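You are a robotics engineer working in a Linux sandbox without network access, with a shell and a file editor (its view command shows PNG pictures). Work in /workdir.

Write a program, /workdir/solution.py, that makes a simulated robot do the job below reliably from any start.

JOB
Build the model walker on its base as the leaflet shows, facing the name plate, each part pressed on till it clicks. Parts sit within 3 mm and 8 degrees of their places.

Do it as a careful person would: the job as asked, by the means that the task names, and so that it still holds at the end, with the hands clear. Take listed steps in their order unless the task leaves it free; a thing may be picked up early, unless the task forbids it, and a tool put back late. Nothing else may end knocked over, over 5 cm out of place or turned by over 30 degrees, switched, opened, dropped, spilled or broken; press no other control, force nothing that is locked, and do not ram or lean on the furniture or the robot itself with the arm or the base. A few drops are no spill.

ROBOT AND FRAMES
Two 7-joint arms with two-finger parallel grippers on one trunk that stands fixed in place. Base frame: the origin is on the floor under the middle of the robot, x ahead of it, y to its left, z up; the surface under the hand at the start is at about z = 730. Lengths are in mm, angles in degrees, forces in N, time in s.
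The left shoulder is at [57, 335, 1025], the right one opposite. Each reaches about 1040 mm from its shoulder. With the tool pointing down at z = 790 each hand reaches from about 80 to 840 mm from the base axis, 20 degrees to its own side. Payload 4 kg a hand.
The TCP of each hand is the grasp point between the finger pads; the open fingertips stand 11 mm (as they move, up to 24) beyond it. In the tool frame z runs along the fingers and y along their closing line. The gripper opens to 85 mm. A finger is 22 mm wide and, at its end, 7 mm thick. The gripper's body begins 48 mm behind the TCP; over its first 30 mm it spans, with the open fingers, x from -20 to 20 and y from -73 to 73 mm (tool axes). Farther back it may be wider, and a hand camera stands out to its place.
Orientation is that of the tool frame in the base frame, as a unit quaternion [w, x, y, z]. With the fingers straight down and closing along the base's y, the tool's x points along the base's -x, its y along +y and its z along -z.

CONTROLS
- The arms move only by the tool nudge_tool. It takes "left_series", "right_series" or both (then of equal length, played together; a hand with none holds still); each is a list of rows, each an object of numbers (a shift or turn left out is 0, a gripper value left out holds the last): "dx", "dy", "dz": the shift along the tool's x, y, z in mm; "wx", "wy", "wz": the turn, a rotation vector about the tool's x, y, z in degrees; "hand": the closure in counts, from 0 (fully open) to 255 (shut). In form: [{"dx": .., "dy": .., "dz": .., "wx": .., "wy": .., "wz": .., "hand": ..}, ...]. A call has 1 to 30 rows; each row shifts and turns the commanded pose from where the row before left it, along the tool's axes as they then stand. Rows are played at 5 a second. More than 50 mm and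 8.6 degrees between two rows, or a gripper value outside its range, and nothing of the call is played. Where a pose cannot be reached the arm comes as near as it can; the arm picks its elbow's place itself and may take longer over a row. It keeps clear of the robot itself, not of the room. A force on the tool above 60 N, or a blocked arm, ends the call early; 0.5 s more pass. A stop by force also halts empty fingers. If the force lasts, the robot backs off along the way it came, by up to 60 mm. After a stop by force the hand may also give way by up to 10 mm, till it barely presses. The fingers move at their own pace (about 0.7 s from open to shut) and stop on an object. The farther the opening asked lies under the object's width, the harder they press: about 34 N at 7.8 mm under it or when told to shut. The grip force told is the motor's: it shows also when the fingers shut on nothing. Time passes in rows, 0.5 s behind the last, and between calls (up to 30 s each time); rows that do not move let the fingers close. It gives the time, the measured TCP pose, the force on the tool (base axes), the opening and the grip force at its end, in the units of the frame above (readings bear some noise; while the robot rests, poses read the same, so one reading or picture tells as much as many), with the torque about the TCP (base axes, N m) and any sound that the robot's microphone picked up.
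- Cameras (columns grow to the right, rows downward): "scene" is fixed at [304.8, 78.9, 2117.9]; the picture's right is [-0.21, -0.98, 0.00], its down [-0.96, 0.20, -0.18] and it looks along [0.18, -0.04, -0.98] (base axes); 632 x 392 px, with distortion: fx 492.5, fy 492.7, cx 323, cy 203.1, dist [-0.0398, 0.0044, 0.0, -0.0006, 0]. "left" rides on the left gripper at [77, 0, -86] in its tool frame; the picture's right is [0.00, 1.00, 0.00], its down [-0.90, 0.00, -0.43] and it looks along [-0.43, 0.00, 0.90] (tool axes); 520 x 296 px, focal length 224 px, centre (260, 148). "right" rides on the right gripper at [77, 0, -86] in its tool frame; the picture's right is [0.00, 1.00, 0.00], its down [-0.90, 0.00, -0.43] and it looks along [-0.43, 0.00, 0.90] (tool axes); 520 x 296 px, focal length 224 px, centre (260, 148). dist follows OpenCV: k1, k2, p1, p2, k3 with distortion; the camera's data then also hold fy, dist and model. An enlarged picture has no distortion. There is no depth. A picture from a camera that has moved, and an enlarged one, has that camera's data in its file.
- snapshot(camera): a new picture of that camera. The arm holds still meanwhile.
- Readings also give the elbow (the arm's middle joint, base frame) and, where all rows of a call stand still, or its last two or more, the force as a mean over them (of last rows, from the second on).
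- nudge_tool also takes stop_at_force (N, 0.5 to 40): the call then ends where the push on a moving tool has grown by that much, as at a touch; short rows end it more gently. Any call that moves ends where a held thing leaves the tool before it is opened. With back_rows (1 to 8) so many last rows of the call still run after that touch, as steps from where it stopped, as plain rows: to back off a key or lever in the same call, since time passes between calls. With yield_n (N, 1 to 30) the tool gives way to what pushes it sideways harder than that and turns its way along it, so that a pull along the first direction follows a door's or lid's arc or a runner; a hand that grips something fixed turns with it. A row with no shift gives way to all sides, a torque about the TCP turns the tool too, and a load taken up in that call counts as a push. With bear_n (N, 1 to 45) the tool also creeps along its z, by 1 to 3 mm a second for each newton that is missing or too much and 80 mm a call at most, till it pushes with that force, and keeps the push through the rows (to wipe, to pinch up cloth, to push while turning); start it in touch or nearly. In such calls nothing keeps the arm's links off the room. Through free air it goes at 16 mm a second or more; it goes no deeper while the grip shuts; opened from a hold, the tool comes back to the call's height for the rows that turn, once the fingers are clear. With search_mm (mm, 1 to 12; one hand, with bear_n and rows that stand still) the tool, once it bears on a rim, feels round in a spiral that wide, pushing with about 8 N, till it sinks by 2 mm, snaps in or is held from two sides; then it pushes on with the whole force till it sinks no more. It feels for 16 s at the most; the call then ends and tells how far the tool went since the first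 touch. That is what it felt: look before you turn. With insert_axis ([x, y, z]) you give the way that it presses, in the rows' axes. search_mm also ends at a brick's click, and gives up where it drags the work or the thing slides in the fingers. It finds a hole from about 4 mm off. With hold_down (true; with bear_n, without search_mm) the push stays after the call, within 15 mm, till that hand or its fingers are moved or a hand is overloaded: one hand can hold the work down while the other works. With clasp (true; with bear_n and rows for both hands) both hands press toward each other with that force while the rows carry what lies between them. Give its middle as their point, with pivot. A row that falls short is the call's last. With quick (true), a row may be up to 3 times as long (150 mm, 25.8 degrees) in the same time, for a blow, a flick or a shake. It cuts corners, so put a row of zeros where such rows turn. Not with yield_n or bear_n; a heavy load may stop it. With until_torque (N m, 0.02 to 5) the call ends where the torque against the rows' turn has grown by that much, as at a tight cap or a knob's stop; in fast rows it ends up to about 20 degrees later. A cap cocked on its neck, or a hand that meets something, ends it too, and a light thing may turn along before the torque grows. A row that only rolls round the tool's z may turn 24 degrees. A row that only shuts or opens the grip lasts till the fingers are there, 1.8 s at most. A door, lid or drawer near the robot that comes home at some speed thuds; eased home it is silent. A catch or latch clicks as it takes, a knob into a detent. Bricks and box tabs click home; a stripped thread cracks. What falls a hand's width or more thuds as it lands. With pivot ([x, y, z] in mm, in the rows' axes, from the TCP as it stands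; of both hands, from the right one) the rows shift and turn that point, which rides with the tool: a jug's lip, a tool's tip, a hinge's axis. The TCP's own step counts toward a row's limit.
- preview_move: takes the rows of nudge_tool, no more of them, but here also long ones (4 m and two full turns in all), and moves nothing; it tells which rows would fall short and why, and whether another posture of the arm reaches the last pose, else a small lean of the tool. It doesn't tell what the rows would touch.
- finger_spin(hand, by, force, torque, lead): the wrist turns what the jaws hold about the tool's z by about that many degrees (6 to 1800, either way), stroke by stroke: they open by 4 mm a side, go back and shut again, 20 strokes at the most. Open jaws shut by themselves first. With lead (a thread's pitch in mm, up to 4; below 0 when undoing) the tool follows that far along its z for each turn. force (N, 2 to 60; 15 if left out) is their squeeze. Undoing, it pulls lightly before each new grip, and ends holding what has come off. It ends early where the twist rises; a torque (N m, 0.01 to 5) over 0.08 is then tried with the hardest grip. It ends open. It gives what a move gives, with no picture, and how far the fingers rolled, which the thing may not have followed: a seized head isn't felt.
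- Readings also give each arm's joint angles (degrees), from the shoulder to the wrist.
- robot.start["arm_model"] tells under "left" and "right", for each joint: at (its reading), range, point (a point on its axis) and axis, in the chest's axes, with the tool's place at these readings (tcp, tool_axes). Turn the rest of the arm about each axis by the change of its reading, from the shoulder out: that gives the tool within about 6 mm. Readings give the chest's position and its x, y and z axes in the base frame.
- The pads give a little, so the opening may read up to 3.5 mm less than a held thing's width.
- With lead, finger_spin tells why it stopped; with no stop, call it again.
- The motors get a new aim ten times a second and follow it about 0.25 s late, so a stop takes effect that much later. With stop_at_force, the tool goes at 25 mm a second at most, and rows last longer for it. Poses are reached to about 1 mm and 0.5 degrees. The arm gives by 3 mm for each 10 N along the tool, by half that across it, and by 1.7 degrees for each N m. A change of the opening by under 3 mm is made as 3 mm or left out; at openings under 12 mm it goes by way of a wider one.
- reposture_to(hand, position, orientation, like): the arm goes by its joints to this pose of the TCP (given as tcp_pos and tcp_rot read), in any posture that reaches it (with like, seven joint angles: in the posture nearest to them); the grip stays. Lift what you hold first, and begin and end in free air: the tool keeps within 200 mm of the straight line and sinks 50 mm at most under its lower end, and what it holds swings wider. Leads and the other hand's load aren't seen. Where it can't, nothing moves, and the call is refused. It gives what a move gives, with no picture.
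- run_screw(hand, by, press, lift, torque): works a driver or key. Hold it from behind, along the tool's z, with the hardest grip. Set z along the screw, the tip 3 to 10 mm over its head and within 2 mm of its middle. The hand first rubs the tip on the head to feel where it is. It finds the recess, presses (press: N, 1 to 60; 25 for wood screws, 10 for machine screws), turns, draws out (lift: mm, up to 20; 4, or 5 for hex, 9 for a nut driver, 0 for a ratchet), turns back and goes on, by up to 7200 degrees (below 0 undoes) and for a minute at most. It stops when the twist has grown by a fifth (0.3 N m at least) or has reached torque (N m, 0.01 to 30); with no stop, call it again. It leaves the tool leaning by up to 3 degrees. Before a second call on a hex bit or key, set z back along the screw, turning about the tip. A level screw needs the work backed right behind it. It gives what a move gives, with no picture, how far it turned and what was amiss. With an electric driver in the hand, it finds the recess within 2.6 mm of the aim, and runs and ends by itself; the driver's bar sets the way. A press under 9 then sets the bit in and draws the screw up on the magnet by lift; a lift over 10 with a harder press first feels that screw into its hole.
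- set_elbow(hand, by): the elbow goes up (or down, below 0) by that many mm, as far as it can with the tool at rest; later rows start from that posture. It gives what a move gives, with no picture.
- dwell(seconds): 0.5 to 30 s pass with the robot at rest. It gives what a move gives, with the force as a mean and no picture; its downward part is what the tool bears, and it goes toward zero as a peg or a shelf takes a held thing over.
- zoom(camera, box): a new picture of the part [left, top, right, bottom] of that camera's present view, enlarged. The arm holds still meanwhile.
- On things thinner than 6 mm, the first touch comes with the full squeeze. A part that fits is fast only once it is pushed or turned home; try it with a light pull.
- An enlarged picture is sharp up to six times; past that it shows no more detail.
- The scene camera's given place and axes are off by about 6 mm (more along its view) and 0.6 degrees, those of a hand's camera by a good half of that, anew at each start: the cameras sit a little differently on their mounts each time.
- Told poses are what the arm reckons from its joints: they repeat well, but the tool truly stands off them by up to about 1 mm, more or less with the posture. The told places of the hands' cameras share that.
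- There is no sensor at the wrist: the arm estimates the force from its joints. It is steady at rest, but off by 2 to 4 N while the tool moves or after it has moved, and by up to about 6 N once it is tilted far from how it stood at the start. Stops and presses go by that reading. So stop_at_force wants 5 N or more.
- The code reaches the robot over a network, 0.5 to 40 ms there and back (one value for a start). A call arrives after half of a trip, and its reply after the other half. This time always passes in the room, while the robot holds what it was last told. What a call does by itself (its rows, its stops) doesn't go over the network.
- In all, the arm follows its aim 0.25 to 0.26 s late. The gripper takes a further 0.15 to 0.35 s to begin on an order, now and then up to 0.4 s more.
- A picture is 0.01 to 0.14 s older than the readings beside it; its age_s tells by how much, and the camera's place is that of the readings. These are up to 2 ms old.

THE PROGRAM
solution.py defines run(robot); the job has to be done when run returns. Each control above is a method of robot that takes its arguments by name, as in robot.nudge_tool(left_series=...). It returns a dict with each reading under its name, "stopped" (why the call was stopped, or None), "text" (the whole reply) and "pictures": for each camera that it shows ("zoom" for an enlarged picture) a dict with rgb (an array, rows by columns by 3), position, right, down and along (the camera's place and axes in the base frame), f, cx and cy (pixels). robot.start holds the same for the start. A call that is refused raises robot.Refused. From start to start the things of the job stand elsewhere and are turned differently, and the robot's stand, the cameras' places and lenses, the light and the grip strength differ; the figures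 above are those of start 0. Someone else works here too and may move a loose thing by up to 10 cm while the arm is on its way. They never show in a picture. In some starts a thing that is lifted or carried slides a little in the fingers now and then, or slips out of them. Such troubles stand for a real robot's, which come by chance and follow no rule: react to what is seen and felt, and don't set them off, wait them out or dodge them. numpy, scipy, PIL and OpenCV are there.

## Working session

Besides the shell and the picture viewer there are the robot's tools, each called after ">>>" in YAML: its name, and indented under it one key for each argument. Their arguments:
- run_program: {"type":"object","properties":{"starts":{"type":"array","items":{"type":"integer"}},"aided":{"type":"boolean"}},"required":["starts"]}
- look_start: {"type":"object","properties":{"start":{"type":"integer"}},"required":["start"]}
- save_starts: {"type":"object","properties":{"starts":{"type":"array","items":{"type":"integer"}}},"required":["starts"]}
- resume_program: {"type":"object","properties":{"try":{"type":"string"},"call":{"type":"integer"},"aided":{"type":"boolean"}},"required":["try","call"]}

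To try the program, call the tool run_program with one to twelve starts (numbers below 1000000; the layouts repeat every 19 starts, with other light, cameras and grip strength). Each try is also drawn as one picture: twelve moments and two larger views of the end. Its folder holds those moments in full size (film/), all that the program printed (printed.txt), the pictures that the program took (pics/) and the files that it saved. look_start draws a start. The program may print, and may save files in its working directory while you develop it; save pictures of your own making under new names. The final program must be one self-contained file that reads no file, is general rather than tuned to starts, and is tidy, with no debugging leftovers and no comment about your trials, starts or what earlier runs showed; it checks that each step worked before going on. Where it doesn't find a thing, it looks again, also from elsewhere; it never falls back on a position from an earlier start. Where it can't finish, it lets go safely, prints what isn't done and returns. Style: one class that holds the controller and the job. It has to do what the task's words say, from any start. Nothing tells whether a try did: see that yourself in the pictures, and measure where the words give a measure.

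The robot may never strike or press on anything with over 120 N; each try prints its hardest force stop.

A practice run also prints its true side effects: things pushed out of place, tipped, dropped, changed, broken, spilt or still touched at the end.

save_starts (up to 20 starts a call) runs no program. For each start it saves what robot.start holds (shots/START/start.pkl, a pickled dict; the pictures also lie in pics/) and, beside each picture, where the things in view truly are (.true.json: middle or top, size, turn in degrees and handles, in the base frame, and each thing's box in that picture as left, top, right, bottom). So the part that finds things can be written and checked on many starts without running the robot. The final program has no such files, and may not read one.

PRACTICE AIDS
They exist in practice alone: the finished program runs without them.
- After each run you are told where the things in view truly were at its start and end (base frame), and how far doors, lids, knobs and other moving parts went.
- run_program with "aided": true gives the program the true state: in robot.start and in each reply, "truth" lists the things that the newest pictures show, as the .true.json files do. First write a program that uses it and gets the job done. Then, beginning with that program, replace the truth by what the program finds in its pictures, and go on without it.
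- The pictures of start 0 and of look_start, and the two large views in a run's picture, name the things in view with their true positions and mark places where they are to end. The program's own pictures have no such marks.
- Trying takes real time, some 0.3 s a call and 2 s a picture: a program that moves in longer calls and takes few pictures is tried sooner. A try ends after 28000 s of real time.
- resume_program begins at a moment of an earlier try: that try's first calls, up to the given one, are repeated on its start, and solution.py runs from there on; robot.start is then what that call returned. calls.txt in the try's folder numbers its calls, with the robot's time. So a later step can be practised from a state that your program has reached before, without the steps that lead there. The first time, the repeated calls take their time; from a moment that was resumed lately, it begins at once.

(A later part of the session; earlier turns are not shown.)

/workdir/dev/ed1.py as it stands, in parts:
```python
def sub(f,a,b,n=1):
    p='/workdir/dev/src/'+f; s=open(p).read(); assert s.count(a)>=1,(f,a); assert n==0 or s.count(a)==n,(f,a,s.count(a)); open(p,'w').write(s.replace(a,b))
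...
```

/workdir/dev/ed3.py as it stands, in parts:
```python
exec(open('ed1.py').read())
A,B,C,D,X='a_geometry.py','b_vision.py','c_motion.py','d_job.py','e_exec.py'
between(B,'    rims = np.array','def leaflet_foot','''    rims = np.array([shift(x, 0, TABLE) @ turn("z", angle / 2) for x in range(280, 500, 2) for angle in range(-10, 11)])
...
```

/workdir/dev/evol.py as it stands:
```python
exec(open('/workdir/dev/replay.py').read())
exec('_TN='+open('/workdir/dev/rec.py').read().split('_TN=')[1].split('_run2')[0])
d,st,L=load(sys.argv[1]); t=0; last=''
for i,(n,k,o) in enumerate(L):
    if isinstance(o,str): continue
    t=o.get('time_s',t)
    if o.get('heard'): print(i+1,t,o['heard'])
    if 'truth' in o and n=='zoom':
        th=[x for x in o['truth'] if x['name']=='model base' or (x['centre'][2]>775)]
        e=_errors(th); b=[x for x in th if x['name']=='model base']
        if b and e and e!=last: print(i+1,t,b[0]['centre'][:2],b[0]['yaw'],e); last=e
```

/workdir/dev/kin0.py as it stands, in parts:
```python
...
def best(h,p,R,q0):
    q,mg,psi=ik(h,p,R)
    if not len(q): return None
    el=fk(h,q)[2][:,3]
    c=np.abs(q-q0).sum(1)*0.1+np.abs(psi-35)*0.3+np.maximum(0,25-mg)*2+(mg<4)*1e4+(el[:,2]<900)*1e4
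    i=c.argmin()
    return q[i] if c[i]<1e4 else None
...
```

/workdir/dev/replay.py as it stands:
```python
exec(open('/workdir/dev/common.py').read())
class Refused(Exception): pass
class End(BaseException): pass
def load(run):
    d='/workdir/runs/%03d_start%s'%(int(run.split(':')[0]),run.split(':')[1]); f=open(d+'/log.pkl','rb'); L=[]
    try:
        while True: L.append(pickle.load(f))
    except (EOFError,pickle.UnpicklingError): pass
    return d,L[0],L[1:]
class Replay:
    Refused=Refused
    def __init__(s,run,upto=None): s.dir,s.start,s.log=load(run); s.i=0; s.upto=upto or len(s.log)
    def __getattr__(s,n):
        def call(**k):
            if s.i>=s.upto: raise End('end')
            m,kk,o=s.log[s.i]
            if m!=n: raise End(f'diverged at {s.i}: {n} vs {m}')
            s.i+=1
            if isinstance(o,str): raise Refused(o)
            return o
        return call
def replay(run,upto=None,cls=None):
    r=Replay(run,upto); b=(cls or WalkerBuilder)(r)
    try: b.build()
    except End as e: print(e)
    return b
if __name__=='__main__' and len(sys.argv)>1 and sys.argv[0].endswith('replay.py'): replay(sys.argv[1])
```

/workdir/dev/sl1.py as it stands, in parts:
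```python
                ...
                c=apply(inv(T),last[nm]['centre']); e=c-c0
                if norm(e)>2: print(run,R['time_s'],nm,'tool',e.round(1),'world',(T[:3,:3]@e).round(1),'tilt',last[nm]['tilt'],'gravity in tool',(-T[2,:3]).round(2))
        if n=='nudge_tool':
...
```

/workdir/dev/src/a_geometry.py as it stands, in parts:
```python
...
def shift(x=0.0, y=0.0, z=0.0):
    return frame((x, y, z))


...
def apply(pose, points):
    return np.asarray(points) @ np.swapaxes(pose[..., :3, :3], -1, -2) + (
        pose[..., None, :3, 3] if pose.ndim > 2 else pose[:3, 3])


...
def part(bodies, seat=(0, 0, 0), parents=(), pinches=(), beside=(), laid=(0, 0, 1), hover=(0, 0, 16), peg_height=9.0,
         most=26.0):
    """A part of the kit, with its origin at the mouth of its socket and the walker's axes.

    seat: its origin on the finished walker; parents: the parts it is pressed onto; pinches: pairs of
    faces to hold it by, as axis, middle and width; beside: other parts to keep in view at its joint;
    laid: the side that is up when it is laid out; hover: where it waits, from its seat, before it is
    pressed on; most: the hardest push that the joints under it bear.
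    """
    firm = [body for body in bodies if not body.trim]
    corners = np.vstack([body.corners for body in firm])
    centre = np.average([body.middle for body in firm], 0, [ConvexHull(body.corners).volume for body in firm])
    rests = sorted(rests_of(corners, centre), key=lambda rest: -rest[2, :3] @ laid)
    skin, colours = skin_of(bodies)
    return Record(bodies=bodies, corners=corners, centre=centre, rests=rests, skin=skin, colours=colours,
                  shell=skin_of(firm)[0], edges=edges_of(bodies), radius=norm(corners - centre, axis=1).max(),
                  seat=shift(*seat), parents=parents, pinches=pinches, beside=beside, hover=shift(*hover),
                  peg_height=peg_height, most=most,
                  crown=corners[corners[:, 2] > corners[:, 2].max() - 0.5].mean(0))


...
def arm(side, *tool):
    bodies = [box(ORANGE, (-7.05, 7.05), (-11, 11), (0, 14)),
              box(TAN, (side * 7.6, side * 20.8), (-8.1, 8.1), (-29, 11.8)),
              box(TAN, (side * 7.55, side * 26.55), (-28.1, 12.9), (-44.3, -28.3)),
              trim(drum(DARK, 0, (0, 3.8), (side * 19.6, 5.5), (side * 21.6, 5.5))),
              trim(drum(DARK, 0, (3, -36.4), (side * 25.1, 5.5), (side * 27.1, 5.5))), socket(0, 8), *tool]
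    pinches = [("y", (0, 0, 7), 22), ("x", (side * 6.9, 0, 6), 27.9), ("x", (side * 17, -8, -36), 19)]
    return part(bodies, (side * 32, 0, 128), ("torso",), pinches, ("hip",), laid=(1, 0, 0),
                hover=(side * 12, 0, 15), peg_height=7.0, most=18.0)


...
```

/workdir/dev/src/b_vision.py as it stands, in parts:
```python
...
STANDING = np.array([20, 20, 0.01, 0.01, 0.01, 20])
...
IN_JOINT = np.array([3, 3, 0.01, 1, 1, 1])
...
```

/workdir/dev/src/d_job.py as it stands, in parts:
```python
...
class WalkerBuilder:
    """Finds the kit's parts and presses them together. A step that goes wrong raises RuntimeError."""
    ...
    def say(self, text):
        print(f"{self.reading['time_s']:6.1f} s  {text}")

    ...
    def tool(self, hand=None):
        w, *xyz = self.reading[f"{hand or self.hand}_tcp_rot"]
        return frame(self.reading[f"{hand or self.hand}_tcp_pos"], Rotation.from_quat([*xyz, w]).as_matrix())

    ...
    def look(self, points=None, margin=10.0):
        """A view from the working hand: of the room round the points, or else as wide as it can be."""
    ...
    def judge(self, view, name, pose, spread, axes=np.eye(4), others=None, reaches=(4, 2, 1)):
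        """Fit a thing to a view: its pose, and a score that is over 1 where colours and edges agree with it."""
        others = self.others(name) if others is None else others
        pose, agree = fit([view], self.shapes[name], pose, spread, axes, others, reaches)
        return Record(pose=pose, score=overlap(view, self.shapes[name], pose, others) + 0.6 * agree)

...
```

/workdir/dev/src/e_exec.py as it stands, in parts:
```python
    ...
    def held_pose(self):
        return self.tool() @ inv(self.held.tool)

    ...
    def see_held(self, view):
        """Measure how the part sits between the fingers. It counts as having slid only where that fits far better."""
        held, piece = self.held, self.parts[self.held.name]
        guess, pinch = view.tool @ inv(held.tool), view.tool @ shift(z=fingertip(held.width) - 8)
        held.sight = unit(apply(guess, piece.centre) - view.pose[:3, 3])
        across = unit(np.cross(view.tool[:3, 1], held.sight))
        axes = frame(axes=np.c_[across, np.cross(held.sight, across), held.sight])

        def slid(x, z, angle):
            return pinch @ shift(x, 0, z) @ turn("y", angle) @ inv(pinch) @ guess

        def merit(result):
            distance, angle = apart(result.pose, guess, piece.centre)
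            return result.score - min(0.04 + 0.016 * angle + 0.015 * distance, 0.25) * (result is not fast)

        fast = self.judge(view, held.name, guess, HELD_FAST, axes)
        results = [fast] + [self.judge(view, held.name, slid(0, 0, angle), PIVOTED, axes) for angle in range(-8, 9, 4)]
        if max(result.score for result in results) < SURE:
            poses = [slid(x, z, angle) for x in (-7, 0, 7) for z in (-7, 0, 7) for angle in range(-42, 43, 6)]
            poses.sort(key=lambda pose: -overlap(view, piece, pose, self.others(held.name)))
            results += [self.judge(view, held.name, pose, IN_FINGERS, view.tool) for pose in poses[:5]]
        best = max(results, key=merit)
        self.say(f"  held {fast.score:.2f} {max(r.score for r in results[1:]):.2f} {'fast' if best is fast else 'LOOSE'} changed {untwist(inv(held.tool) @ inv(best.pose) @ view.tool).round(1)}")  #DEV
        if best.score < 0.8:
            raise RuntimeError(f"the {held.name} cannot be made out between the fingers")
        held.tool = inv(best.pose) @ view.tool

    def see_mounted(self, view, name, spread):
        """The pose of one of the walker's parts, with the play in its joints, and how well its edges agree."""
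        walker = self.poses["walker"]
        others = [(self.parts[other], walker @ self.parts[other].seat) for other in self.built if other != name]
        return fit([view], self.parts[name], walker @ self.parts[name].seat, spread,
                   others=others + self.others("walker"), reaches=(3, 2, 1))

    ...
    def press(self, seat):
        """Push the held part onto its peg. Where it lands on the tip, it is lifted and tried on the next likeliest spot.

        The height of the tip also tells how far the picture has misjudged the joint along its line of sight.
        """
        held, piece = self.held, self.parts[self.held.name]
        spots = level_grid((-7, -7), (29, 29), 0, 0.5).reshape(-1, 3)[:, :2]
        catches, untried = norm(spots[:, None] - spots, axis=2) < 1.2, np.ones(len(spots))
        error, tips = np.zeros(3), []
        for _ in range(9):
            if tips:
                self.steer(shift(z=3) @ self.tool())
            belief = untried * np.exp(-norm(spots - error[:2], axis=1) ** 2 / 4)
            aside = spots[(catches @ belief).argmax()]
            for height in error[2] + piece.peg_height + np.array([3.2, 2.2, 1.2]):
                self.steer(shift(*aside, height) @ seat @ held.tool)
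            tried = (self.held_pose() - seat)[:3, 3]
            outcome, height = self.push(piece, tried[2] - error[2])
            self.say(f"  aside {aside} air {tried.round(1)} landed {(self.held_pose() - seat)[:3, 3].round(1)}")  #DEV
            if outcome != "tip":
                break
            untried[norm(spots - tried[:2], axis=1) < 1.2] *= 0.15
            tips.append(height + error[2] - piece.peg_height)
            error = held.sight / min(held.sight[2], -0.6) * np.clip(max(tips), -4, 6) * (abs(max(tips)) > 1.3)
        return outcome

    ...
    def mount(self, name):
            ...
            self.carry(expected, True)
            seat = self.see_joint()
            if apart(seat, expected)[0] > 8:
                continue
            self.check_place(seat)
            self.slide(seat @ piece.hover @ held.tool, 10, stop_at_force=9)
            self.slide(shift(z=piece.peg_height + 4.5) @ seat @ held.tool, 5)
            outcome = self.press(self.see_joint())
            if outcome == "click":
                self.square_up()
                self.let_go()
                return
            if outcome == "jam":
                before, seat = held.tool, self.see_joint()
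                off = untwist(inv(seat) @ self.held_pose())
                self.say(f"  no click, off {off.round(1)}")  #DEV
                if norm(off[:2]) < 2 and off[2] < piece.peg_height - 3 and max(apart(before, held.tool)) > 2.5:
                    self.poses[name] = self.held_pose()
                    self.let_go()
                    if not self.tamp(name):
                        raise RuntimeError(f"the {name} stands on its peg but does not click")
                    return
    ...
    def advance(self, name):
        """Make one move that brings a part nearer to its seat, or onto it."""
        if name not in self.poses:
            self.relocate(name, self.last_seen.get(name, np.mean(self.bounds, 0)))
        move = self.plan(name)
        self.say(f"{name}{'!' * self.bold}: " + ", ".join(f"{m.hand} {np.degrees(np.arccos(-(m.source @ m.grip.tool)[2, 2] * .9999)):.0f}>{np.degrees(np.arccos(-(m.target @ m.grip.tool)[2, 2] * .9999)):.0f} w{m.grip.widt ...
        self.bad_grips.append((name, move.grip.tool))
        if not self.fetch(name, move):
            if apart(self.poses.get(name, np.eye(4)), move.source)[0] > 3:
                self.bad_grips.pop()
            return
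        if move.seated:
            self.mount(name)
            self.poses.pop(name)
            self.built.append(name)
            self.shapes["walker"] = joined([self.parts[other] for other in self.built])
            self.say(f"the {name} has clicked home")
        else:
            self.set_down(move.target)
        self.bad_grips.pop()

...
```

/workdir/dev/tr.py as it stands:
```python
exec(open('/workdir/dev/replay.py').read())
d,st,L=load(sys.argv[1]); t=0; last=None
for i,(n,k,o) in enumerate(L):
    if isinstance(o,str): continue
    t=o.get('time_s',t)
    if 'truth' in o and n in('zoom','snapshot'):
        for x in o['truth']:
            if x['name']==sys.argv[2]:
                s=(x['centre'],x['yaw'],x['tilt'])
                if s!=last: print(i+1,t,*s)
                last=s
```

```bash
cd /workdir/runs; grep -v "sight\|gap" 019_start9/say.txt | cut -c1-170 | sed -n '8,200p'
```

```text
 113.0 s  bent leg: right 15>15 w17
 126.6 s  trouble: the bent leg slipped out of the fingers
 127.7 s  looking for the bent leg
 133.7 s    from the hand: 1.29
 133.7 s    the bent leg is at [590. -11. 752.] up [-0.91 -0.36 -0.19]
 133.7 s  bent leg: right 46>60 w18, right 15>15 w18
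 165.1 s    held 1.41 1.45 fast changed [-0.5  0.8 -0.4  0.   0.  -0.1]
 169.6 s  bent leg: right 15>15 w18
 180.1 s    held 1.28 1.30 fast changed [-0.2  0.6 -0.2 -0.  -0.   0. ]
 180.1 s    walker 1.44 changed [ 0.7 -0.5  0.  -0.  -0.  -0.1]
 180.1 s    play [0. 0. 0.]
 182.1 s    held 1.29 1.31 fast changed [ 0.1 -0.   0.  -0.  -0.   0. ]
 182.1 s    walker 1.44 changed [ 0.1 -0.1  0.  -0.  -0.  -0. ]
 182.1 s    play [0. 0. 0.]
 191.2 s    push 8.7/1 7.5/3 6.9/4 6.7/6 6.0/9 4.9/9 4.1/11 3.7/13 0.0/11 click
 192.9 s    aside [0. 0.] air [ 0.6 -0.8 10.5] landed [ 0.1 -0.   0.1]
 192.9 s    base 0.80 changed [ 0.  -0.2  0.  -0.  -0.   0.1]
 192.9 s    square [-0.6 -0.1  0.5] 0.3 force [-1.4, 0.5, -4.3]
 193.7 s    square [-0.5 -0.1  0.5] 0.1 force [-1.5, 0.3, -4.7]
 196.9 s  the bent leg has clicked home
 196.9 s  straight leg: right 33>60 w18, right 15>15 w18
 224.4 s    held 1.18 1.34 LOOSE changed [ 0.2  0.4  1.2 -0.4 -2.   0. ]
 230.9 s  straight leg: right 15>15 w18
 246.4 s    held 1.34 1.34 fast changed [ 0.   0.5  0.1  0.  -0.  -0. ]
 246.4 s    walker 1.37 changed [-0.7  1.4  0.   0.  -0.   0.2]
 246.4 s    play [0. 0. 0.]
 248.8 s    held 1.31 1.30 fast changed [ 0. -0. -0.  0. -0. -0.]
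 248.8 s    walker 1.37 changed [-0.1 -0.3  0.   0.  -0.  -0.3]
 248.8 s    play [0. 0. 0.]
 258.0 s    push 8.7/1 7.5/2 6.8/4 6.4/6 5.3/7 4.7/9 4.3/11 4.0/12 0.2/11 click
 259.7 s    aside [0. 0.] air [ 0.1 -0.8 10. ] landed [ 0.1 -0.2  0.6]
 259.7 s    base 0.76 changed [ 0.1 -0.2  0.  -0.  -0.  -0.1]
 259.7 s    square [0.3 0.2 1. ] 0.5 force [-0.7, 1.4, -4.1]
 260.6 s    square [0.5 0.  0.7] 0.3 force [-0.3, 0.8, -3.6]
 261.3 s    square [0.4 0.  0.7] 0.3 force [-0.6, 0.8, -3.8]
 262.7 s    square [-0.3  0.1  0.5] 0.3 force [0.0, 0.3, -0.7]
 265.0 s  the straight leg has clicked home
 265.0 s  hip: right 15>15 w62.2
 279.7 s  trouble: the hip slipped out of the fingers
 280.8 s  looking for the hip
 284.8 s    from the hand: 1.35
 284.8 s    the hip is at [471. 111. 742.] up [ 0.01 -1.    0.01]
 284.8 s  hip: right 30>60 w62.2, left 15>15 w27.6
 312.3 s    held 1.45 1.45 fast changed [ 0.8  0.6  0.6  0.  -0.  -0. ]
 318.4 s  hip: left 15>15 w27.6
 348.3 s    held 1.34 1.39 fast changed [-3.7 -0.4 -2.7 -0.  -0.   0. ]
 348.3 s    walker 1.36 changed [-1.1 -0.8  0.  -0.  -0.   0.5]
 348.3 s    play [-0.  -0.3  0. ]
 350.6 s    held 1.35 1.42 fast changed [ 0.  0.  0. -0. -0.  0.]
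 350.6 s    walker 1.35 changed [-0.1  0.4 -0.   0.  -0.  -0.1]
 350.6 s    play [ 0.1 -0.2  0.1]
 355.7 s    push 13.2/3 13.1/5 13.1/8 tip
 356.6 s    aside [0. 0.] air [ 0.1 -0.7 13.2] landed [-0.1 -0.7 13.1]
 361.7 s    push 9.7/3 9.6/6 9.5/8 tip
 363.0 s    aside [-0.5 -2.5] air [-0.7 -2.7 13.8] landed [-0.6 -4.2 14.4]
 376.1 s    push 8.3/2 7.9/4 7.7/7 6.6/8 6.2/10 5.0/11 4.3/12 3.4/14 2.5/15 1.4/16 0.7/18 0.5/19 0.4/21 -0.6/22 click
 377.2 s    aside [ 1.5 -2.5] air [ 1.1 -1.5 14.6] landed [ 1.3 -2.4  3.6]
 377.2 s    base 0.79 changed [-0.1 -0.5  0.   0.   0.   0.6]
 377.2 s    square [ 0.7 -2.5  4.2] 0.7 force [-0.4, -0.1, -2.8]
 378.1 s    square [ 0.6 -1.8  4.3] 0.4 force [-0.1, -1.9, 2.6]
 378.8 s    square [ 0.4 -1.3  4.3] 0.5 force [0.5, -2.8, 4.3]
 379.5 s    square [ 0.7 -0.4  4.2] 0.2 force [1.6, -4.8, 4.5]
 382.9 s  the hip has clicked home
 382.9 s  torso: right 15>15 w43.1
 404.0 s    held 1.46 1.47 fast changed [ 0.1  0.3  0.1 -0.  -0.   0. ]
 404.0 s    walker 1.30 changed [ 1.7  0.8  0.   0.   0.  -1.3]
 404.0 s    play [-0.8 -0.2  0. ]
 406.1 s    held 1.45 1.46 fast changed [-0.  0. -0. -0. -0. -0.]
 406.1 s    walker 1.35 changed [ 0.1 -0.   0.   0.   0.  -0. ]
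 406.1 s    play [0. 0. 0.]
 415.6 s    push 9.6/3 7.8/3 6.9/5 6.4/7 5.2/9 4.8/10 4.5/12 3.7/14 -0.1/11 click
 417.2 s    aside [0. 0.] air [-0.5 -0.4 10.4] landed [ 0.2 -0.3  0. ]
 417.2 s    base 0.86 changed [-0.2 -0.2  0.  -0.  -0.  -0. ]
 417.2 s    square [-0.1 -0.1  0.5] 0.1 force [0.9, 1.1, -3.0]
 420.3 s  the torso has clicked home
 420.3 s  claw arm: left 38>60 w22, left 15>15 w22
 444.1 s    held 1.50 1.51 fast changed [-0.1  0.  -0.1 -0.  -0.  -0. ]
 451.2 s  claw arm: left 15>15 w22
 464.3 s    held 1.35 1.40 fast changed [-0.4 -0.1 -0.3  0.  -0.  -0. ]
 464.3 s    walker 1.36 changed [-1.   0.1  0.   0.   0.   0.3]
 464.3 s    play [0.1 0.5 0.2]
 466.9 s    held 1.33 1.37 fast changed [-0.1 -0.  -0.   0.  -0.   0. ]
 466.9 s    walker 1.37 changed [-0.1 -0.4  0.   0.   0.   0.7]
 466.9 s    play [0.2 0.9 0. ]
 476.1 s    push 7.6/3 6.8/4 6.4/6 5.9/9 5.4/10 4.1/10 3.8/12 2.6/14 -0.7/11 click
 477.0 s    aside [0. 0.] air [0.1 0.  9.2] landed [ 1.  -1.5 -0.1]
 477.0 s    base 0.89 changed [ 0.2  0.3 -0.   0.   0.  -0.9]
 477.0 s    square [ 1.8 -0.7  0.4] 1.0 force [0.3, -2.4, 0.5]
 477.8 s    square [ 0.8 -0.6  0.6] 0.4 force [2.0, -3.6, 1.4]
 478.5 s    square [ 0.4 -0.3  0.8] 0.2 force [1.5, -3.6, 1.3]
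 479.2 s    square [ 0.2 -0.3  0.8] 0.2 force [1.9, -3.7, 2.1]
 483.1 s  the claw arm has clicked home
 483.1 s  lamp arm: left 3>3 w22, left 27>45 w22
 508.6 s    held 1.38 1.39 fast changed [-0.4 -0.  -0.4  0.   0.  -0. ]
 513.5 s  lamp arm: left 27>45 w22
 527.8 s    held 1.19 1.45 LOOSE changed [ 0.1  0.5  0.9  0.2 -2.5  0.1]
 527.8 s    walker 1.36 changed [-0.7  0.1  0.  -0.  -0.   0.8]
 527.8 s    play [-0.2  0.1  0.7]
 530.3 s    held 1.45 1.45 fast changed [-0.   0.1  0.  -0.   0.   0. ]
 530.3 s    walker 1.37 changed [-0.3 -0.3  0.  -0.  -0.  -0.1]
 530.3 s    play [-0.4  0.2  0.8]
 538.8 s    push 7.7/2 6.8/3 6.5/5 6.0/7 4.6/9 4.0/11 3.3/13 -0.2/12 click
 539.7 s    aside [0. 0.] air [0.2 0.7 8.6] landed [0.9 0.3 0.5]
 539.7 s    base 0.72 changed [ 0.8  0.1  0.   0.   0.  -0.4]
 539.7 s    square [ 0.1 -0.1  1.6] 0.7 force [1.2, 0.3, 1.4]
 540.5 s    square [ 0.6 -0.1  1.7] 0.3 force [0.1, -0.2, 2.1]
 541.2 s    square [ 0.4 -0.   1.6] 0.2 force [0.5, -0.3, 3.5]
 541.9 s    square [ 0.2 -0.1  1.6] 0.5 force [-0.3, 0.2, 3.8]
 545.3 s  the lamp arm has clicked home
 545.3 s  head: left 15>15 w26, left 15>15 w26
 559.4 s    held 1.46 1.46 fast changed [-0.6  0.1 -0.4 -0.   0.   0. ]
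 565.8 s  head: left 15>15 w26
 582.1 s    held 1.33 1.33 fast changed [-0.5 -0.2 -0.3 -0.   0.   0. ]
 582.1 s    walker 1.32 changed [-0.5 -0.1  0.  -0.  -0.   0.9]
 582.1 s    play [-0.1  0.4 -0. ]
 584.4 s    held 1.32 1.31 fast changed [ 0.1  0.   0.  -0.   0.   0. ]
 584.4 s    walker 1.35 changed [ 0.2 -0.2  0.  -0.  -0.  -0. ]
 584.4 s    play [-0.1  0.3 -0. ]
 589.3 s    push 9.9/3 9.7/4 9.7/6 tip
 590.2 s    aside [0. 0.] air [-0.4 -0.8 10. ] landed [ 0.7 -1.5  9.8]
 599.6 s    push 8.8/2 7.8/5 7.5/6 7.2/7 6.2/8 5.6/10 5.2/11 4.7/12 1.0/11 click
 601.3 s    aside [0.5 1. ] air [ 0.9  0.5 10. ] landed [ 2.  -0.1  1.1]
 601.3 s    base 0.81 changed [-0.1 -0.  -0.  -0.  -0.  -0.4]
 601.3 s    square [1.8 0.3 1.5] 0.5 force [-0.3, -1.2, -3.4]
 602.9 s    square [1.1 0.4 1.5] 0.4 force [0.5, -0.1, 1.8]
 603.6 s    square [-0.  -0.5  1.5] 0.2 force [1.2, 1.2, 3.0]
 604.3 s    square [ 0.2 -0.5  1.4] 0.3 force [0.1, 1.6, 4.2]
 608.6 s  the head has clicked home
 614.5 s  the walker is built
ERR bent -0.8,0.6,0.4/0/0 stra -0.2,0.2,0.4/0/0 hip -1.0,0.8,0.5/0/1 tors -1.1,1.7,0.5/1/1 claw 0.3,0.9,0.2/0/1 lamp -0.8,1.8,0.2/-1/1 head -1.0,2.0,0.5/0/1
```

```bash
cd /workdir/runs; grep -h "held\b" 019*/say.txt | grep LOOSE; grep "tip\|jam\|pop" 019*/say.txt | cut -c1-170;  cd ../dev;  python3 evol.py 19:9 | cut -c1-200 | tail -16
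```

```text
 152.5 s    held 0.77 1.33 LOOSE changed [ 2.6 -0.1  0.8 -0.1 -6.7 -0. ]
 192.1 s    held 1.31 1.41 LOOSE changed [-0.2  0.1 -0.4  0.2  0.6  0.9]
 263.0 s    held 0.82 1.22 LOOSE changed [ 1.  -0.2 -0.4 -0.3 -3.2  0.2]
 265.1 s    held 1.20 1.25 LOOSE changed [ 0.2 -0.   0.  -0.1 -0.3  0. ]
 149.7 s    held 1.28 1.41 LOOSE changed [-0.3  0.1 -0.2  0.4  0.7  0.5]
 239.3 s    held 1.06 1.27 LOOSE changed [-2.1 -0.2 -1.4 -0.1  1.4 -0. ]
 350.5 s    held 1.30 1.46 LOOSE changed [-1.7 -0.4 -0.8 -0.6  2.9 -0.3]
 470.5 s    held 1.21 1.50 LOOSE changed [-0.7  0.5 -0.5  1.1  2.9  0.2]
 180.0 s    held 1.31 1.38 LOOSE changed [ 0.4  0.2 -0.2  0.2  0.5  0.1]
 224.4 s    held 1.18 1.34 LOOSE changed [ 0.2  0.4  1.2 -0.4 -2.   0. ]
 527.8 s    held 1.19 1.45 LOOSE changed [ 0.1  0.5  0.9  0.2 -2.5  0.1]
019_start15/say.txt: 211.6 s    push 8.6/3 8.6/5 8.6/8 8.8/5 tip
019_start9/say.txt: 355.7 s    push 13.2/3 13.1/5 13.1/8 tip
019_start9/say.txt: 361.7 s    push 9.7/3 9.6/6 9.5/8 tip
019_start9/say.txt: 589.3 s    push 9.9/3 9.7/4 9.7/6 tip
333 444.1 [650.0, 1.0] 89.0  bent 1.2,0.6,0.4/0/1 stra 0.8,0.2,0.4/0/0 hip 1.0,0.8,0.5/-1/0 tors 0.9,0.8,0.5/-1/0 claw -79.7,112.5,-66.8/1/0
344 457.4 [650.0, 1.0] 89.0  bent 1.2,0.6,0.4/0/1 stra 0.8,0.2,0.4/0/0 hip 1.0,0.8,0.5/-1/0 tors 0.9,0.8,0.5/-1/0
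352 464.3 [650.0, 1.0] 89.0  bent 1.2,0.6,0.4/0/1 stra 0.8,0.2,0.4/0/0 hip 1.0,0.8,0.5/-1/0 tors 0.9,0.8,0.5/-1/0 claw -9.8,1.7,26.2/0/0
356 466.9 [650.0, 1.0] 89.0  bent 1.2,0.6,0.4/0/1 stra 0.8,0.2,0.4/0/0 hip 1.0,0.8,0.5/-1/0 tors 0.9,0.8,0.5/-1/0 claw 2.2,2.0,12.2/0/0
368 476.1 snap
370 477.0 [650.0, 2.0] 89.0  bent 0.2,0.6,0.4/0/1 stra -0.2,0.2,0.4/1/0 hip 0.0,0.8,0.5/0/0 tors -0.1,0.7,0.5/1/2 claw -0.7,-0.1,0.2/0/0
383 501.0 [650.0, 2.0] 89.0  bent 0.2,0.6,0.4/-1/1 stra -0.2,0.2,0.4/1/0 hip 0.0,0.8,0.5/-1/0 tors -0.1,1.7,0.5/0/2 claw 0.3,0.9,0.2/-1/0
409 527.8 [650.0, 2.0] 89.0  bent 0.2,0.6,0.4/-1/1 stra -0.2,0.2,0.4/1/0 hip 0.0,0.8,0.5/-1/0 tors -0.1,1.7,0.5/0/2 claw 0.3,0.9,0.2/-1/0 lamp 10.2,1.0,25.2/-1/4
413 530.3 [650.0, 2.0] 89.0  bent 0.2,0.6,0.4/-1/1 stra -0.2,0.2,0.4/1/0 hip 0.0,0.8,0.5/-1/0 tors -0.1,0.7,0.5/0/2 claw 0.3,0.9,0.2/-1/0 lamp -0.9,2.8,10.2/0/1
424 538.8 snap
426 539.7 [650.0, 2.0] 89.0  bent -0.8,0.6,0.4/0/0 stra -0.2,0.2,0.4/0/0 hip -1.0,0.8,0.5/0/0 tors -1.1,0.7,0.5/1/2 claw -0.7,0.9,1.2/0/0 lamp -0.8,1.8,-0.8/0/1
436 549.9 [650.0, 2.0] 89.0  bent -0.8,0.6,0.4/0/0 stra -0.2,0.2,0.4/0/0 hip -1.0,0.8,0.5/0/0 tors -1.1,0.7,0.5/1/1 claw 0.3,0.9,1.2/0/0 lamp -0.8,1.8,0.2/-1/1
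465 582.1 [650.0, 2.0] 89.0  bent -0.8,0.6,0.4/0/0 stra -0.2,0.2,0.4/0/0 hip -1.0,0.8,0.5/0/0 tors -0.1,0.7,0.5/1/1 claw 0.3,0.9,1.2/0/0 lamp -0.8,1.8,0.2/-1/1 head -2.0,2.0,21.5/0/1
469 584.4 [650.0, 2.0] 89.0  bent -0.8,0.6,0.4/0/0 stra -0.2,0.2,0.4/0/0 hip -1.0,0.8,0.5/0/0 tors -0.1,0.7,0.5/1/1 claw 0.3,0.9,1.2/0/1 lamp -0.8,1.8,0.2/-1/1 head -1.0,3.0,9.5/1/1
489 599.6 snap
491 601.3 [650.0, 2.0] 89.0  bent -0.8,0.6,0.4/0/0 stra -0.2,0.2,0.4/0/0 hip -1.0,-0.2,0.5/0/0 tors -0.1,0.7,0.5/1/0 claw 0.3,-0.1,0.2/0/2 lamp -0.8,0.8,0.2/-1/0 head 0.0,0.0,0.5/0/1
```

```bash
cd /workdir/runs; for f in 019*/say.txt; do awk -v F=${f%/*} '/: (left|right)/{n=$3; h=""} /held /{x=$0; sub(/.*(fast|LOOSE) changed/,"",x); if(h=="")h=x} /aside/{a=$0; sub(/.*air/,"",a)} /square/{q=$0; sub(/.*square/,"",q); sub(/force.*/,"",q); if(!k++)q0=q} /clicked/{print F, n, h, a, "|", q0, q; k=0}' $f; done | cut -c5-200
```

```text
start12 bent  [ 0.7  0.2  0.5 -0.   0.  -0. ]  [ 0.2 -0.4 10.6] landed [ 0.1 -0.6 -0.5] |  [ 0.   0.3 -0.2] 0.6   [ 0.   0.3 -0.2] 0.6 
start12 straight  [ 1.  -0.2 -0.4 -0.3 -3.2  0.2]  [-0.1 -0.  11. ] landed [ 2.8 -1.   1.9] |  [ 1.2 -1.1  2.6] 1.0   [ 1.6 -0.5  2.7] 0.4 
start12 hip:  [-0.6 -0.1 -0.4 -0.  -0.   0. ]  [-0.4 -0.5  8.9] landed [0.3 0.1 2.1] |  [ 0.4 -0.3  2.5] 0.8   [ 0.1 -0.2  2.4] 0.2 
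start12 torso:  [-0.1  0.3 -0.1 -0.   0.   0. ]  [ 0.5  0.5 10.3] landed [ 0.8 -0.3  0.6] |  [ 0.7 -0.4  1. ] 0.5   [-0.2  0.3  0.9] 0.1 
start12 claw  [ 0.1 -0.   0.1  0.  -0.  -0. ]  [ 0.5 -0.9  8.8] landed [ 0.6 -1.9 -0.2] |  [ 1.  -1.9  0.4] 0.1   [ 0.  -0.1  1.3] 0.4 
start12 lamp  [-0.7 -0.4 -0.7  0.   0.   0. ]  [-0.5  1.1  7. ] landed [ 0.4  0.6 -3.2] |  [-0.2  0.7 -2.4] 0.5   [-0.2 -0.6 -0.1] 0.3 
start12 head:  [ 0.4 -0.1  0.3 -0.   0.   0. ]  [-0.  -0.2 10.5] landed [ 0.3 -0.7 -0.3] |  [ 0.2 -0.7  0.2] 0.6   [-0.  -0.4  0.3] 0.2 
start14 bent  [ 0.5 -0.1  0.2 -0.  -0.   0. ]  [-0.1  0.7  9.8] landed [-0.7 -0.   0.1] |  [-0.2 -0.3  0.6] 0.2   [-0.4 -0.2  0.5] 0.5 
start14 straight  [-2.1 -0.2 -1.4 -0.1  1.4 -0. ]  [ 0.5  0.1 10.2] landed [ 0.3 -0.3 -2. ] |  [-0.6  0.3 -1.4] 0.8   [-0.2  0.1 -0.1] 0.2 
start14 hip:  [-0.3 -0.1 -0.2 -0.   0.   0. ]  [ 0.6 -0.1 10.6] landed [-0.1  0.  -0.2] |  [-0.4  0.3  0.2] 1.1   [-0.3  0.2  0.3] 0.3 
start14 torso:  [ 0.  -0.1  0.   0.   0.  -0. ]  [ 0.3 -0.7 10.4] landed [-0.  -0.1  0.1] |  [ 0.5 -0.4  0.6] 0.5   [0.3 0.1 0.6] 0.3 
start14 claw  [ 0.7 -0.7  0.5 -0.   0.   0. ]  [-0.4  0.2  8.6] landed [-0.5 -0.9  0.3] |  [-0.4 -0.7  0.6] 0.5   [-0.3 -0.3  0.5] 0.1 
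start14 lamp  [-0.7  0.5 -0.5  1.1  2.9  0.2]  [-0.4  0.6  9.4] landed [0.6 0.3 1.1] |  [0.1 0.1 1.9] 0.9   [0.8 0.1 1.6] 0.4 
start14 head:  [-0.  -0.2 -0.   0.  -0.  -0. ]  [-0.7  0.5 10.8] landed [ 0.1  0.2 -0.4] |  [-0.3  0.4 -0. ] 1.8   [-0.2 -0.   0.1] 0.4 
start15 bent  [ 0.4 -0.3  0.3  0.   0.  -0. ]  [-0.4  0.4 10.1] landed [ 0.4  0.6 -0. ] |  [0.8 0.2 0.5] 0.4   [0.2 0.2 0.4] 0.1 
start15 straight  [-0.1 -0.1 -0.1  0.  -0.  -0. ]  [-0.2 -0.4 10.6] landed [ 0.9 -0.6 -0.2] |  [ 0.5 -0.4  0.3] 0.3   [ 0.5 -0.4  0.3] 0.3 
start15 hip:  [-0.7 -0.1 -0.6 -0.   0.   0. ]  [ 0.2 -0.2 10.3] landed [ 0.7 -0.2 -0.2] |  [0.4 0.  0.3] 0.4   [0.4 0.  0.3] 0.4 
start15 torso:  [-0.8  0.3 -0.7  0.1 -0.  -0.1]  [0.6 0.5 9.9] landed [0.9 0.9 0. ] |  [0.7 0.6 0.5] 0.6   [0.4 0.6 0.6] 0.2 
start15 claw  [-0.3  0.  -0.2  0.   0.  -0. ]  [ 0.1 -0.   8.5] landed [ 0.8  0.1 -0. ] |  [ 1.5 -0.4  0.4] 0.3   [-0.1  0.2  0.6] 0.3 
start15 lamp  [ 0.5 -0.1  0.3  0.  -0.   0. ]  [ 0.8 -0.2  8.9] landed [ 1.6 -1.   0.3] |  [1.4 0.3 1.1] 0.6   [ 0.3 -0.5  1.1] 0.3 
start15 head:  [-0.6 -0.1 -0.4 -0.   0.   0. ]  [ 0.2 -0.4  8.7] landed [ 1.2 -0.7 -0.5] |  [ 1.1 -0.9 -0.1] 0.7   [ 0.3 -0.1  0.1] 0.4 
start9 bent  [-0.2  0.6 -0.2 -0.  -0.   0. ]  [ 0.6 -0.8 10.5] landed [ 0.1 -0.   0.1] |  [-0.6 -0.1  0.5] 0.3   [-0.5 -0.1  0.5] 0.1 
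start9 straight  [ 0.   0.5  0.1  0.  -0.  -0. ]  [ 0.1 -0.8 10. ] landed [ 0.1 -0.2  0.6] |  [0.3 0.2 1. ] 0.5   [-0.3  0.1  0.5] 0.3 
start9 hip:  [-3.7 -0.4 -2.7 -0.  -0.   0. ]  [ 1.1 -1.5 14.6] landed [ 1.3 -2.4  3.6] |  [ 0.7 -2.5  4.2] 0.7   [ 0.7 -0.4  4.2] 0.2 
start9 torso:  [ 0.1  0.3  0.1 -0.  -0.   0. ]  [-0.5 -0.4 10.4] landed [ 0.2 -0.3  0. ] |  [-0.1 -0.1  0.5] 0.1   [-0.1 -0.1  0.5] 0.1 
start9 claw  [-0.4 -0.1 -0.3  0.  -0.  -0. ]  [0.1 0.  9.2] landed [ 1.  -1.5 -0.1] |  [ 1.8 -0.7  0.4] 1.0   [ 0.2 -0.3  0.8] 0.2 
start9 lamp  [ 0.1  0.5  0.9  0.2 -2.5  0.1]  [0.2 0.7 8.6] landed [0.9 0.3 0.5] |  [ 0.1 -0.1  1.6] 0.7   [ 0.2 -0.1  1.6] 0.5 
start9 head:  [-0.5 -0.2 -0.3 -0.   0.   0. ]  [ 0.9  0.5 10. ] landed [ 2.  -0.1  1.1] |  [1.8 0.3 1.5] 0.5   [ 0.2 -0.5  1.4] 0.3 
```

```bash
cd /workdir/dev; export OMP_NUM_THREADS=1; sed -i "s/for run in \[.*\]:/for run in sys.argv[1:]:/; s/norm(e)>2/1.7<norm(e)<30/" sl1.py; python3 sl1.py 19:9 19:12 19:14 19:15; awk '$1>185 && $1<260' ../runs/019_start14/say.txt | cut -c1-170; python3 tr.py 19:14 'straight model leg'
```

```text
19:9 165.1 bent leg tool [-0.2 -2.1 -0.7] world [-2.1 -0.7  0.1] tilt 0 gravity in tool [-0.87  0.    0.5 ]
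19:9 224.4 straight leg tool [ 1.6 -1.4  0.4] world [1.7 0.6 1.1] tilt 2 gravity in tool [-0.87 -0.    0.5 ]
19:9 348.3 hip tool [-2.6 -1.4  5.4] world [ 1.5  1.1 -5.9] tilt 2 gravity in tool [-0.26  0.    0.97]
19:9 350.6 hip tool [-2.5 -0.9  4.9] world [ 0.9  1.1 -5.4] tilt 1 gravity in tool [-0.26  0.    0.96]
19:9 377.2 hip tool [-1.9 -1.   3.6] world [ 1.1  0.9 -4. ] tilt 1 gravity in tool [-0.26  0.01  0.97]
19:9 444.1 claw arm tool [-0.8 -1.1 -1.5] world [1.1 1.7 0.1] tilt 0 gravity in tool [-0.87  0.    0.5 ]
19:9 559.4 head tool [-0.2  2.  -0. ] world [-0.8  1.8 -0. ] tilt 1 gravity in tool [-0.26 -0.01  0.97]
19:12 152.5 straight leg tool [2.7 0.8 2.1] world [-0.9 -3.1  1.3] tilt 7 gravity in tool [-0.87  0.    0.5 ]
19:12 154.5 straight leg tool [1.8 1.1 1.9] world [-1.1 -2.5  0.3] tilt 0 gravity in tool [-0.8 -0.   0.6]
19:12 263.0 straight leg tool [ 0.4 -0.7  3. ] world [ 1.2  0.6 -2.8] tilt 3 gravity in tool [-0.26 -0.    0.97]
19:12 265.1 straight leg tool [ 0.4 -0.6  2.7] world [ 0.9  0.5 -2.6] tilt 0 gravity in tool [-0.21 -0.    0.98]
19:12 275.4 straight leg tool [-0.1 -0.8  2.1] world [ 0.4  0.8 -2.1] tilt 1 gravity in tool [-0.22 -0.    0.98]
19:14 239.3 straight leg tool [ 2.5 -1.  -1.6] world [ 2.2 -0.7  2.2] tilt 2 gravity in tool [-0.26  0.    0.97]
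19:14 241.5 straight leg tool [ 2.6 -0.6 -0.8] world [ 2.  -1.2  1.5] tilt 1 gravity in tool [-0.28 -0.    0.96]
19:14 253.3 straight leg tool [ 2.5 -0.9 -1.7] world [ 2.  -0.7  2.3] tilt 1 gravity in tool [-0.29  0.    0.96]
19:14 470.5 lamp arm tool [-2.6 -0.4  0.7] world [-1.6 -1.  -1.9] tilt 4 gravity in tool [-0.5  -0.    0.86]
19:14 473.0 lamp arm tool [-2.6  0.3  0.7] world [-1.1 -1.4 -2. ] tilt 1 gravity in tool [-0.55  0.02  0.84]
19:14 483.3 lamp arm tool [-2.6 -0.   0.2] world [-1.5 -1.3 -1.6] tilt 1 gravity in tool [-0.56  0.01  0.83]
19:15 245.1 hip tool [ 0.4 -1.8 -0.4] world [1.4 1.2 0.5] tilt 1 gravity in tool [-0.26  0.    0.97]
19:15 256.4 hip tool [ 0.9 -0.9 -1.1] world [1.1 0.3 1.3] tilt 0 gravity in tool [-0.26 -0.01  0.97]
 185.7 s    square [-0.4 -0.2  0.5] 0.5 force [-1.2, 0.7, 1.0]
 188.8 s  the bent leg has clicked home
 188.8 s  straight leg: right 48>45 w18, left 15>15 w17
 203.4 s    sight 1.44 moved [1.2 3.3]
 204.7 s    sight 1.46 moved [0.4 0.5]
 209.2 s    gap 18.1 of 18, force 33.9 off [ 0.1  0.1  0.5  0.   0.1 -0.2]
 214.0 s    held 1.40 1.40 fast changed [-0.1 -0.6 -0.1  0.  -0.  -0. ]
 219.4 s  straight leg: left 15>15 w17
 231.3 s    sight 1.29 moved [0.7 0.3]
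 232.4 s    sight 1.14 moved [0.4 0.1]
 235.7 s    gap 16.8 of 17, force 33.9 off [ 0.   0.  -0.2 -0.   0.1 -0.2]
 239.3 s    held 1.06 1.27 LOOSE changed [-2.1 -0.2 -1.4 -0.1  1.4 -0. ]
 239.3 s    walker 1.34 changed [ 0.5 -0.4  0.  -0.   0.   0. ]
 239.3 s    play [0. 0. 0.]
 241.5 s    held 1.19 1.16 fast changed [ 0. -0.  0.  0.  0. -0.]
 241.5 s    walker 1.33 changed [-0.7  0.4 -0.  -0.   0.   0.1]
 241.5 s    play [0. 0. 0.]
 252.4 s    push 8.1/3 6.6/2 5.8/4 4.9/6 4.4/8 4.2/10 3.2/11 2.7/12 2.1/14 1.8/16 -2.0/13 click
 253.3 s    aside [0. 0.] air [ 0.5  0.1 10.2] landed [ 0.3 -0.3 -2. ]
 253.3 s    base 0.74 changed [-0.1 -0.2 -0.  -0.  -0.  -0.1]
 253.3 s    square [-0.6  0.3 -1.4] 0.8 force [2.1, -3.8, -0.4]
 254.2 s    square [-0.3  0.3 -1.4] 0.3 force [1.4, -1.3, -1.4]
 254.9 s    square [-0.3  0.2 -1. ] 0.2 force [0.5, -1.2, -2.7]
 255.7 s    square [-0.2  0.1 -0.1] 0.2 force [0.1, -1.2, -2.8]
 257.9 s  the straight leg has clicked home
 257.9 s  hip: left 15>15 w62.2
3 10.3 [738.0, 191.0, 740.0] -103.0 94
138 214.0 [495.0, 137.0, 789.0] -60.0 0
151 231.3 [497.0, 137.0, 769.0] -60.0 0
159 239.3 [736.0, 4.0, 811.0] 45.0 2
163 241.5 [736.0, 6.0, 799.0] 45.0 1
179 253.3 [735.0, 5.0, 784.0] 45.0 1
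218 292.3 [735.0, 5.0, 784.0] 45.0 0
252 329.2 [735.0, 5.0, 784.0] 45.0 1
262 343.2 [735.0, 5.0, 784.0] 45.0 0
388 483.3 [734.0, 5.0, 784.0] 44.0 0
467 580.1 [735.0, 5.0, 784.0] 44.0 0
```

```bash
cd /workdir/dev; cat > ed4.py <<'E'
exec(open('ed1.py').read())
A,B,C,D,X='a_geometry.py','b_vision.py','c_motion.py','d_job.py','e_exec.py'
sub(A,'         most=26.0):','         overhung=False):')
sub(A,'pressed on; most: the hardest push that the joints under it bear.','pressed on; overhung: pressing it tips the parts under it, whose joints then bear less.')
sub(A,'peg_height=peg_height, most=most,','peg_height=peg_height, overhung=overhung, most=18.0 if overhung else 26.0,')
sub(A,'peg_height=7.0, most=18.0)','peg_height=7.0, overhung=True)')
sub(X,'''        best = max(results, key=merit)
''','''        best = max(results, key=merit)
        aside, _, deeper = (best.pose @ inv(guess) @ pinch - pinch)[:3, 3] @ axes[:3, :3]
        if aside > 2.6:  # it has slid toward the fingertips, and so away from the camera too
            best.pose = shift(*held.sight * (1.25 * (aside - 1) - deeper)) @ best.pose
''')
sub(X,'''            if outcome != "tip":
                break
''','''            if outcome == "click":
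                height = max(height + error[2], 0 if piece.overhung else -4)
                held.tool = inv(shift(*-rising * height) @ self.held_pose()) @ self.tool()
            if outcome != "tip":
                break
''')
sub(X,'error, tips = np.zeros(3), []','rising, error, tips = held.sight / min(held.sight[2], -0.6), np.zeros(3), []')
sub(X,'error = held.sight / min(held.sight[2], -0.6) * np.clip','error = rising * np.clip')
sub(X,'''            self.say(f"the {name} has clicked home")
''','''            self.say(f"the {name} has clicked home")
            self.devcheck(name)  #DEV
''')
E
python3 ed4.py; cat >> rec.py <<'E'
def _devcheck(self,name):
    W=self.poses['walker']; view=self.look(apply(W,self.shapes['walker'].corners),8)
    B,ag=self.see_mounted(view,'base',STANDING); s=f"  check {self.judge(view,'walker',W,STANDING).score:.2f} base {ag:.2f}"
    for n in self.built[1:]:
        P=self.parts[n]; q,ag=self.see_mounted(view,n,IN_JOINT); e=apply(inv(B@P.seat),apply(q,P.centre))-P.centre
        s+=f" {n[:4]} {e[0]:.1f},{e[1]:.1f}:{ag:.2f}"
    self.say(s)
WalkerBuilder.devcheck=_devcheck
E
./mk.sh; python3 - <<'E'
import numpy as np
s=np.array([-.62,0,.785]); print(np.cross([0,1,0],s))
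E
```

```text
1633 ../solution.py
[ 0.785 -0.     0.62 ]
```

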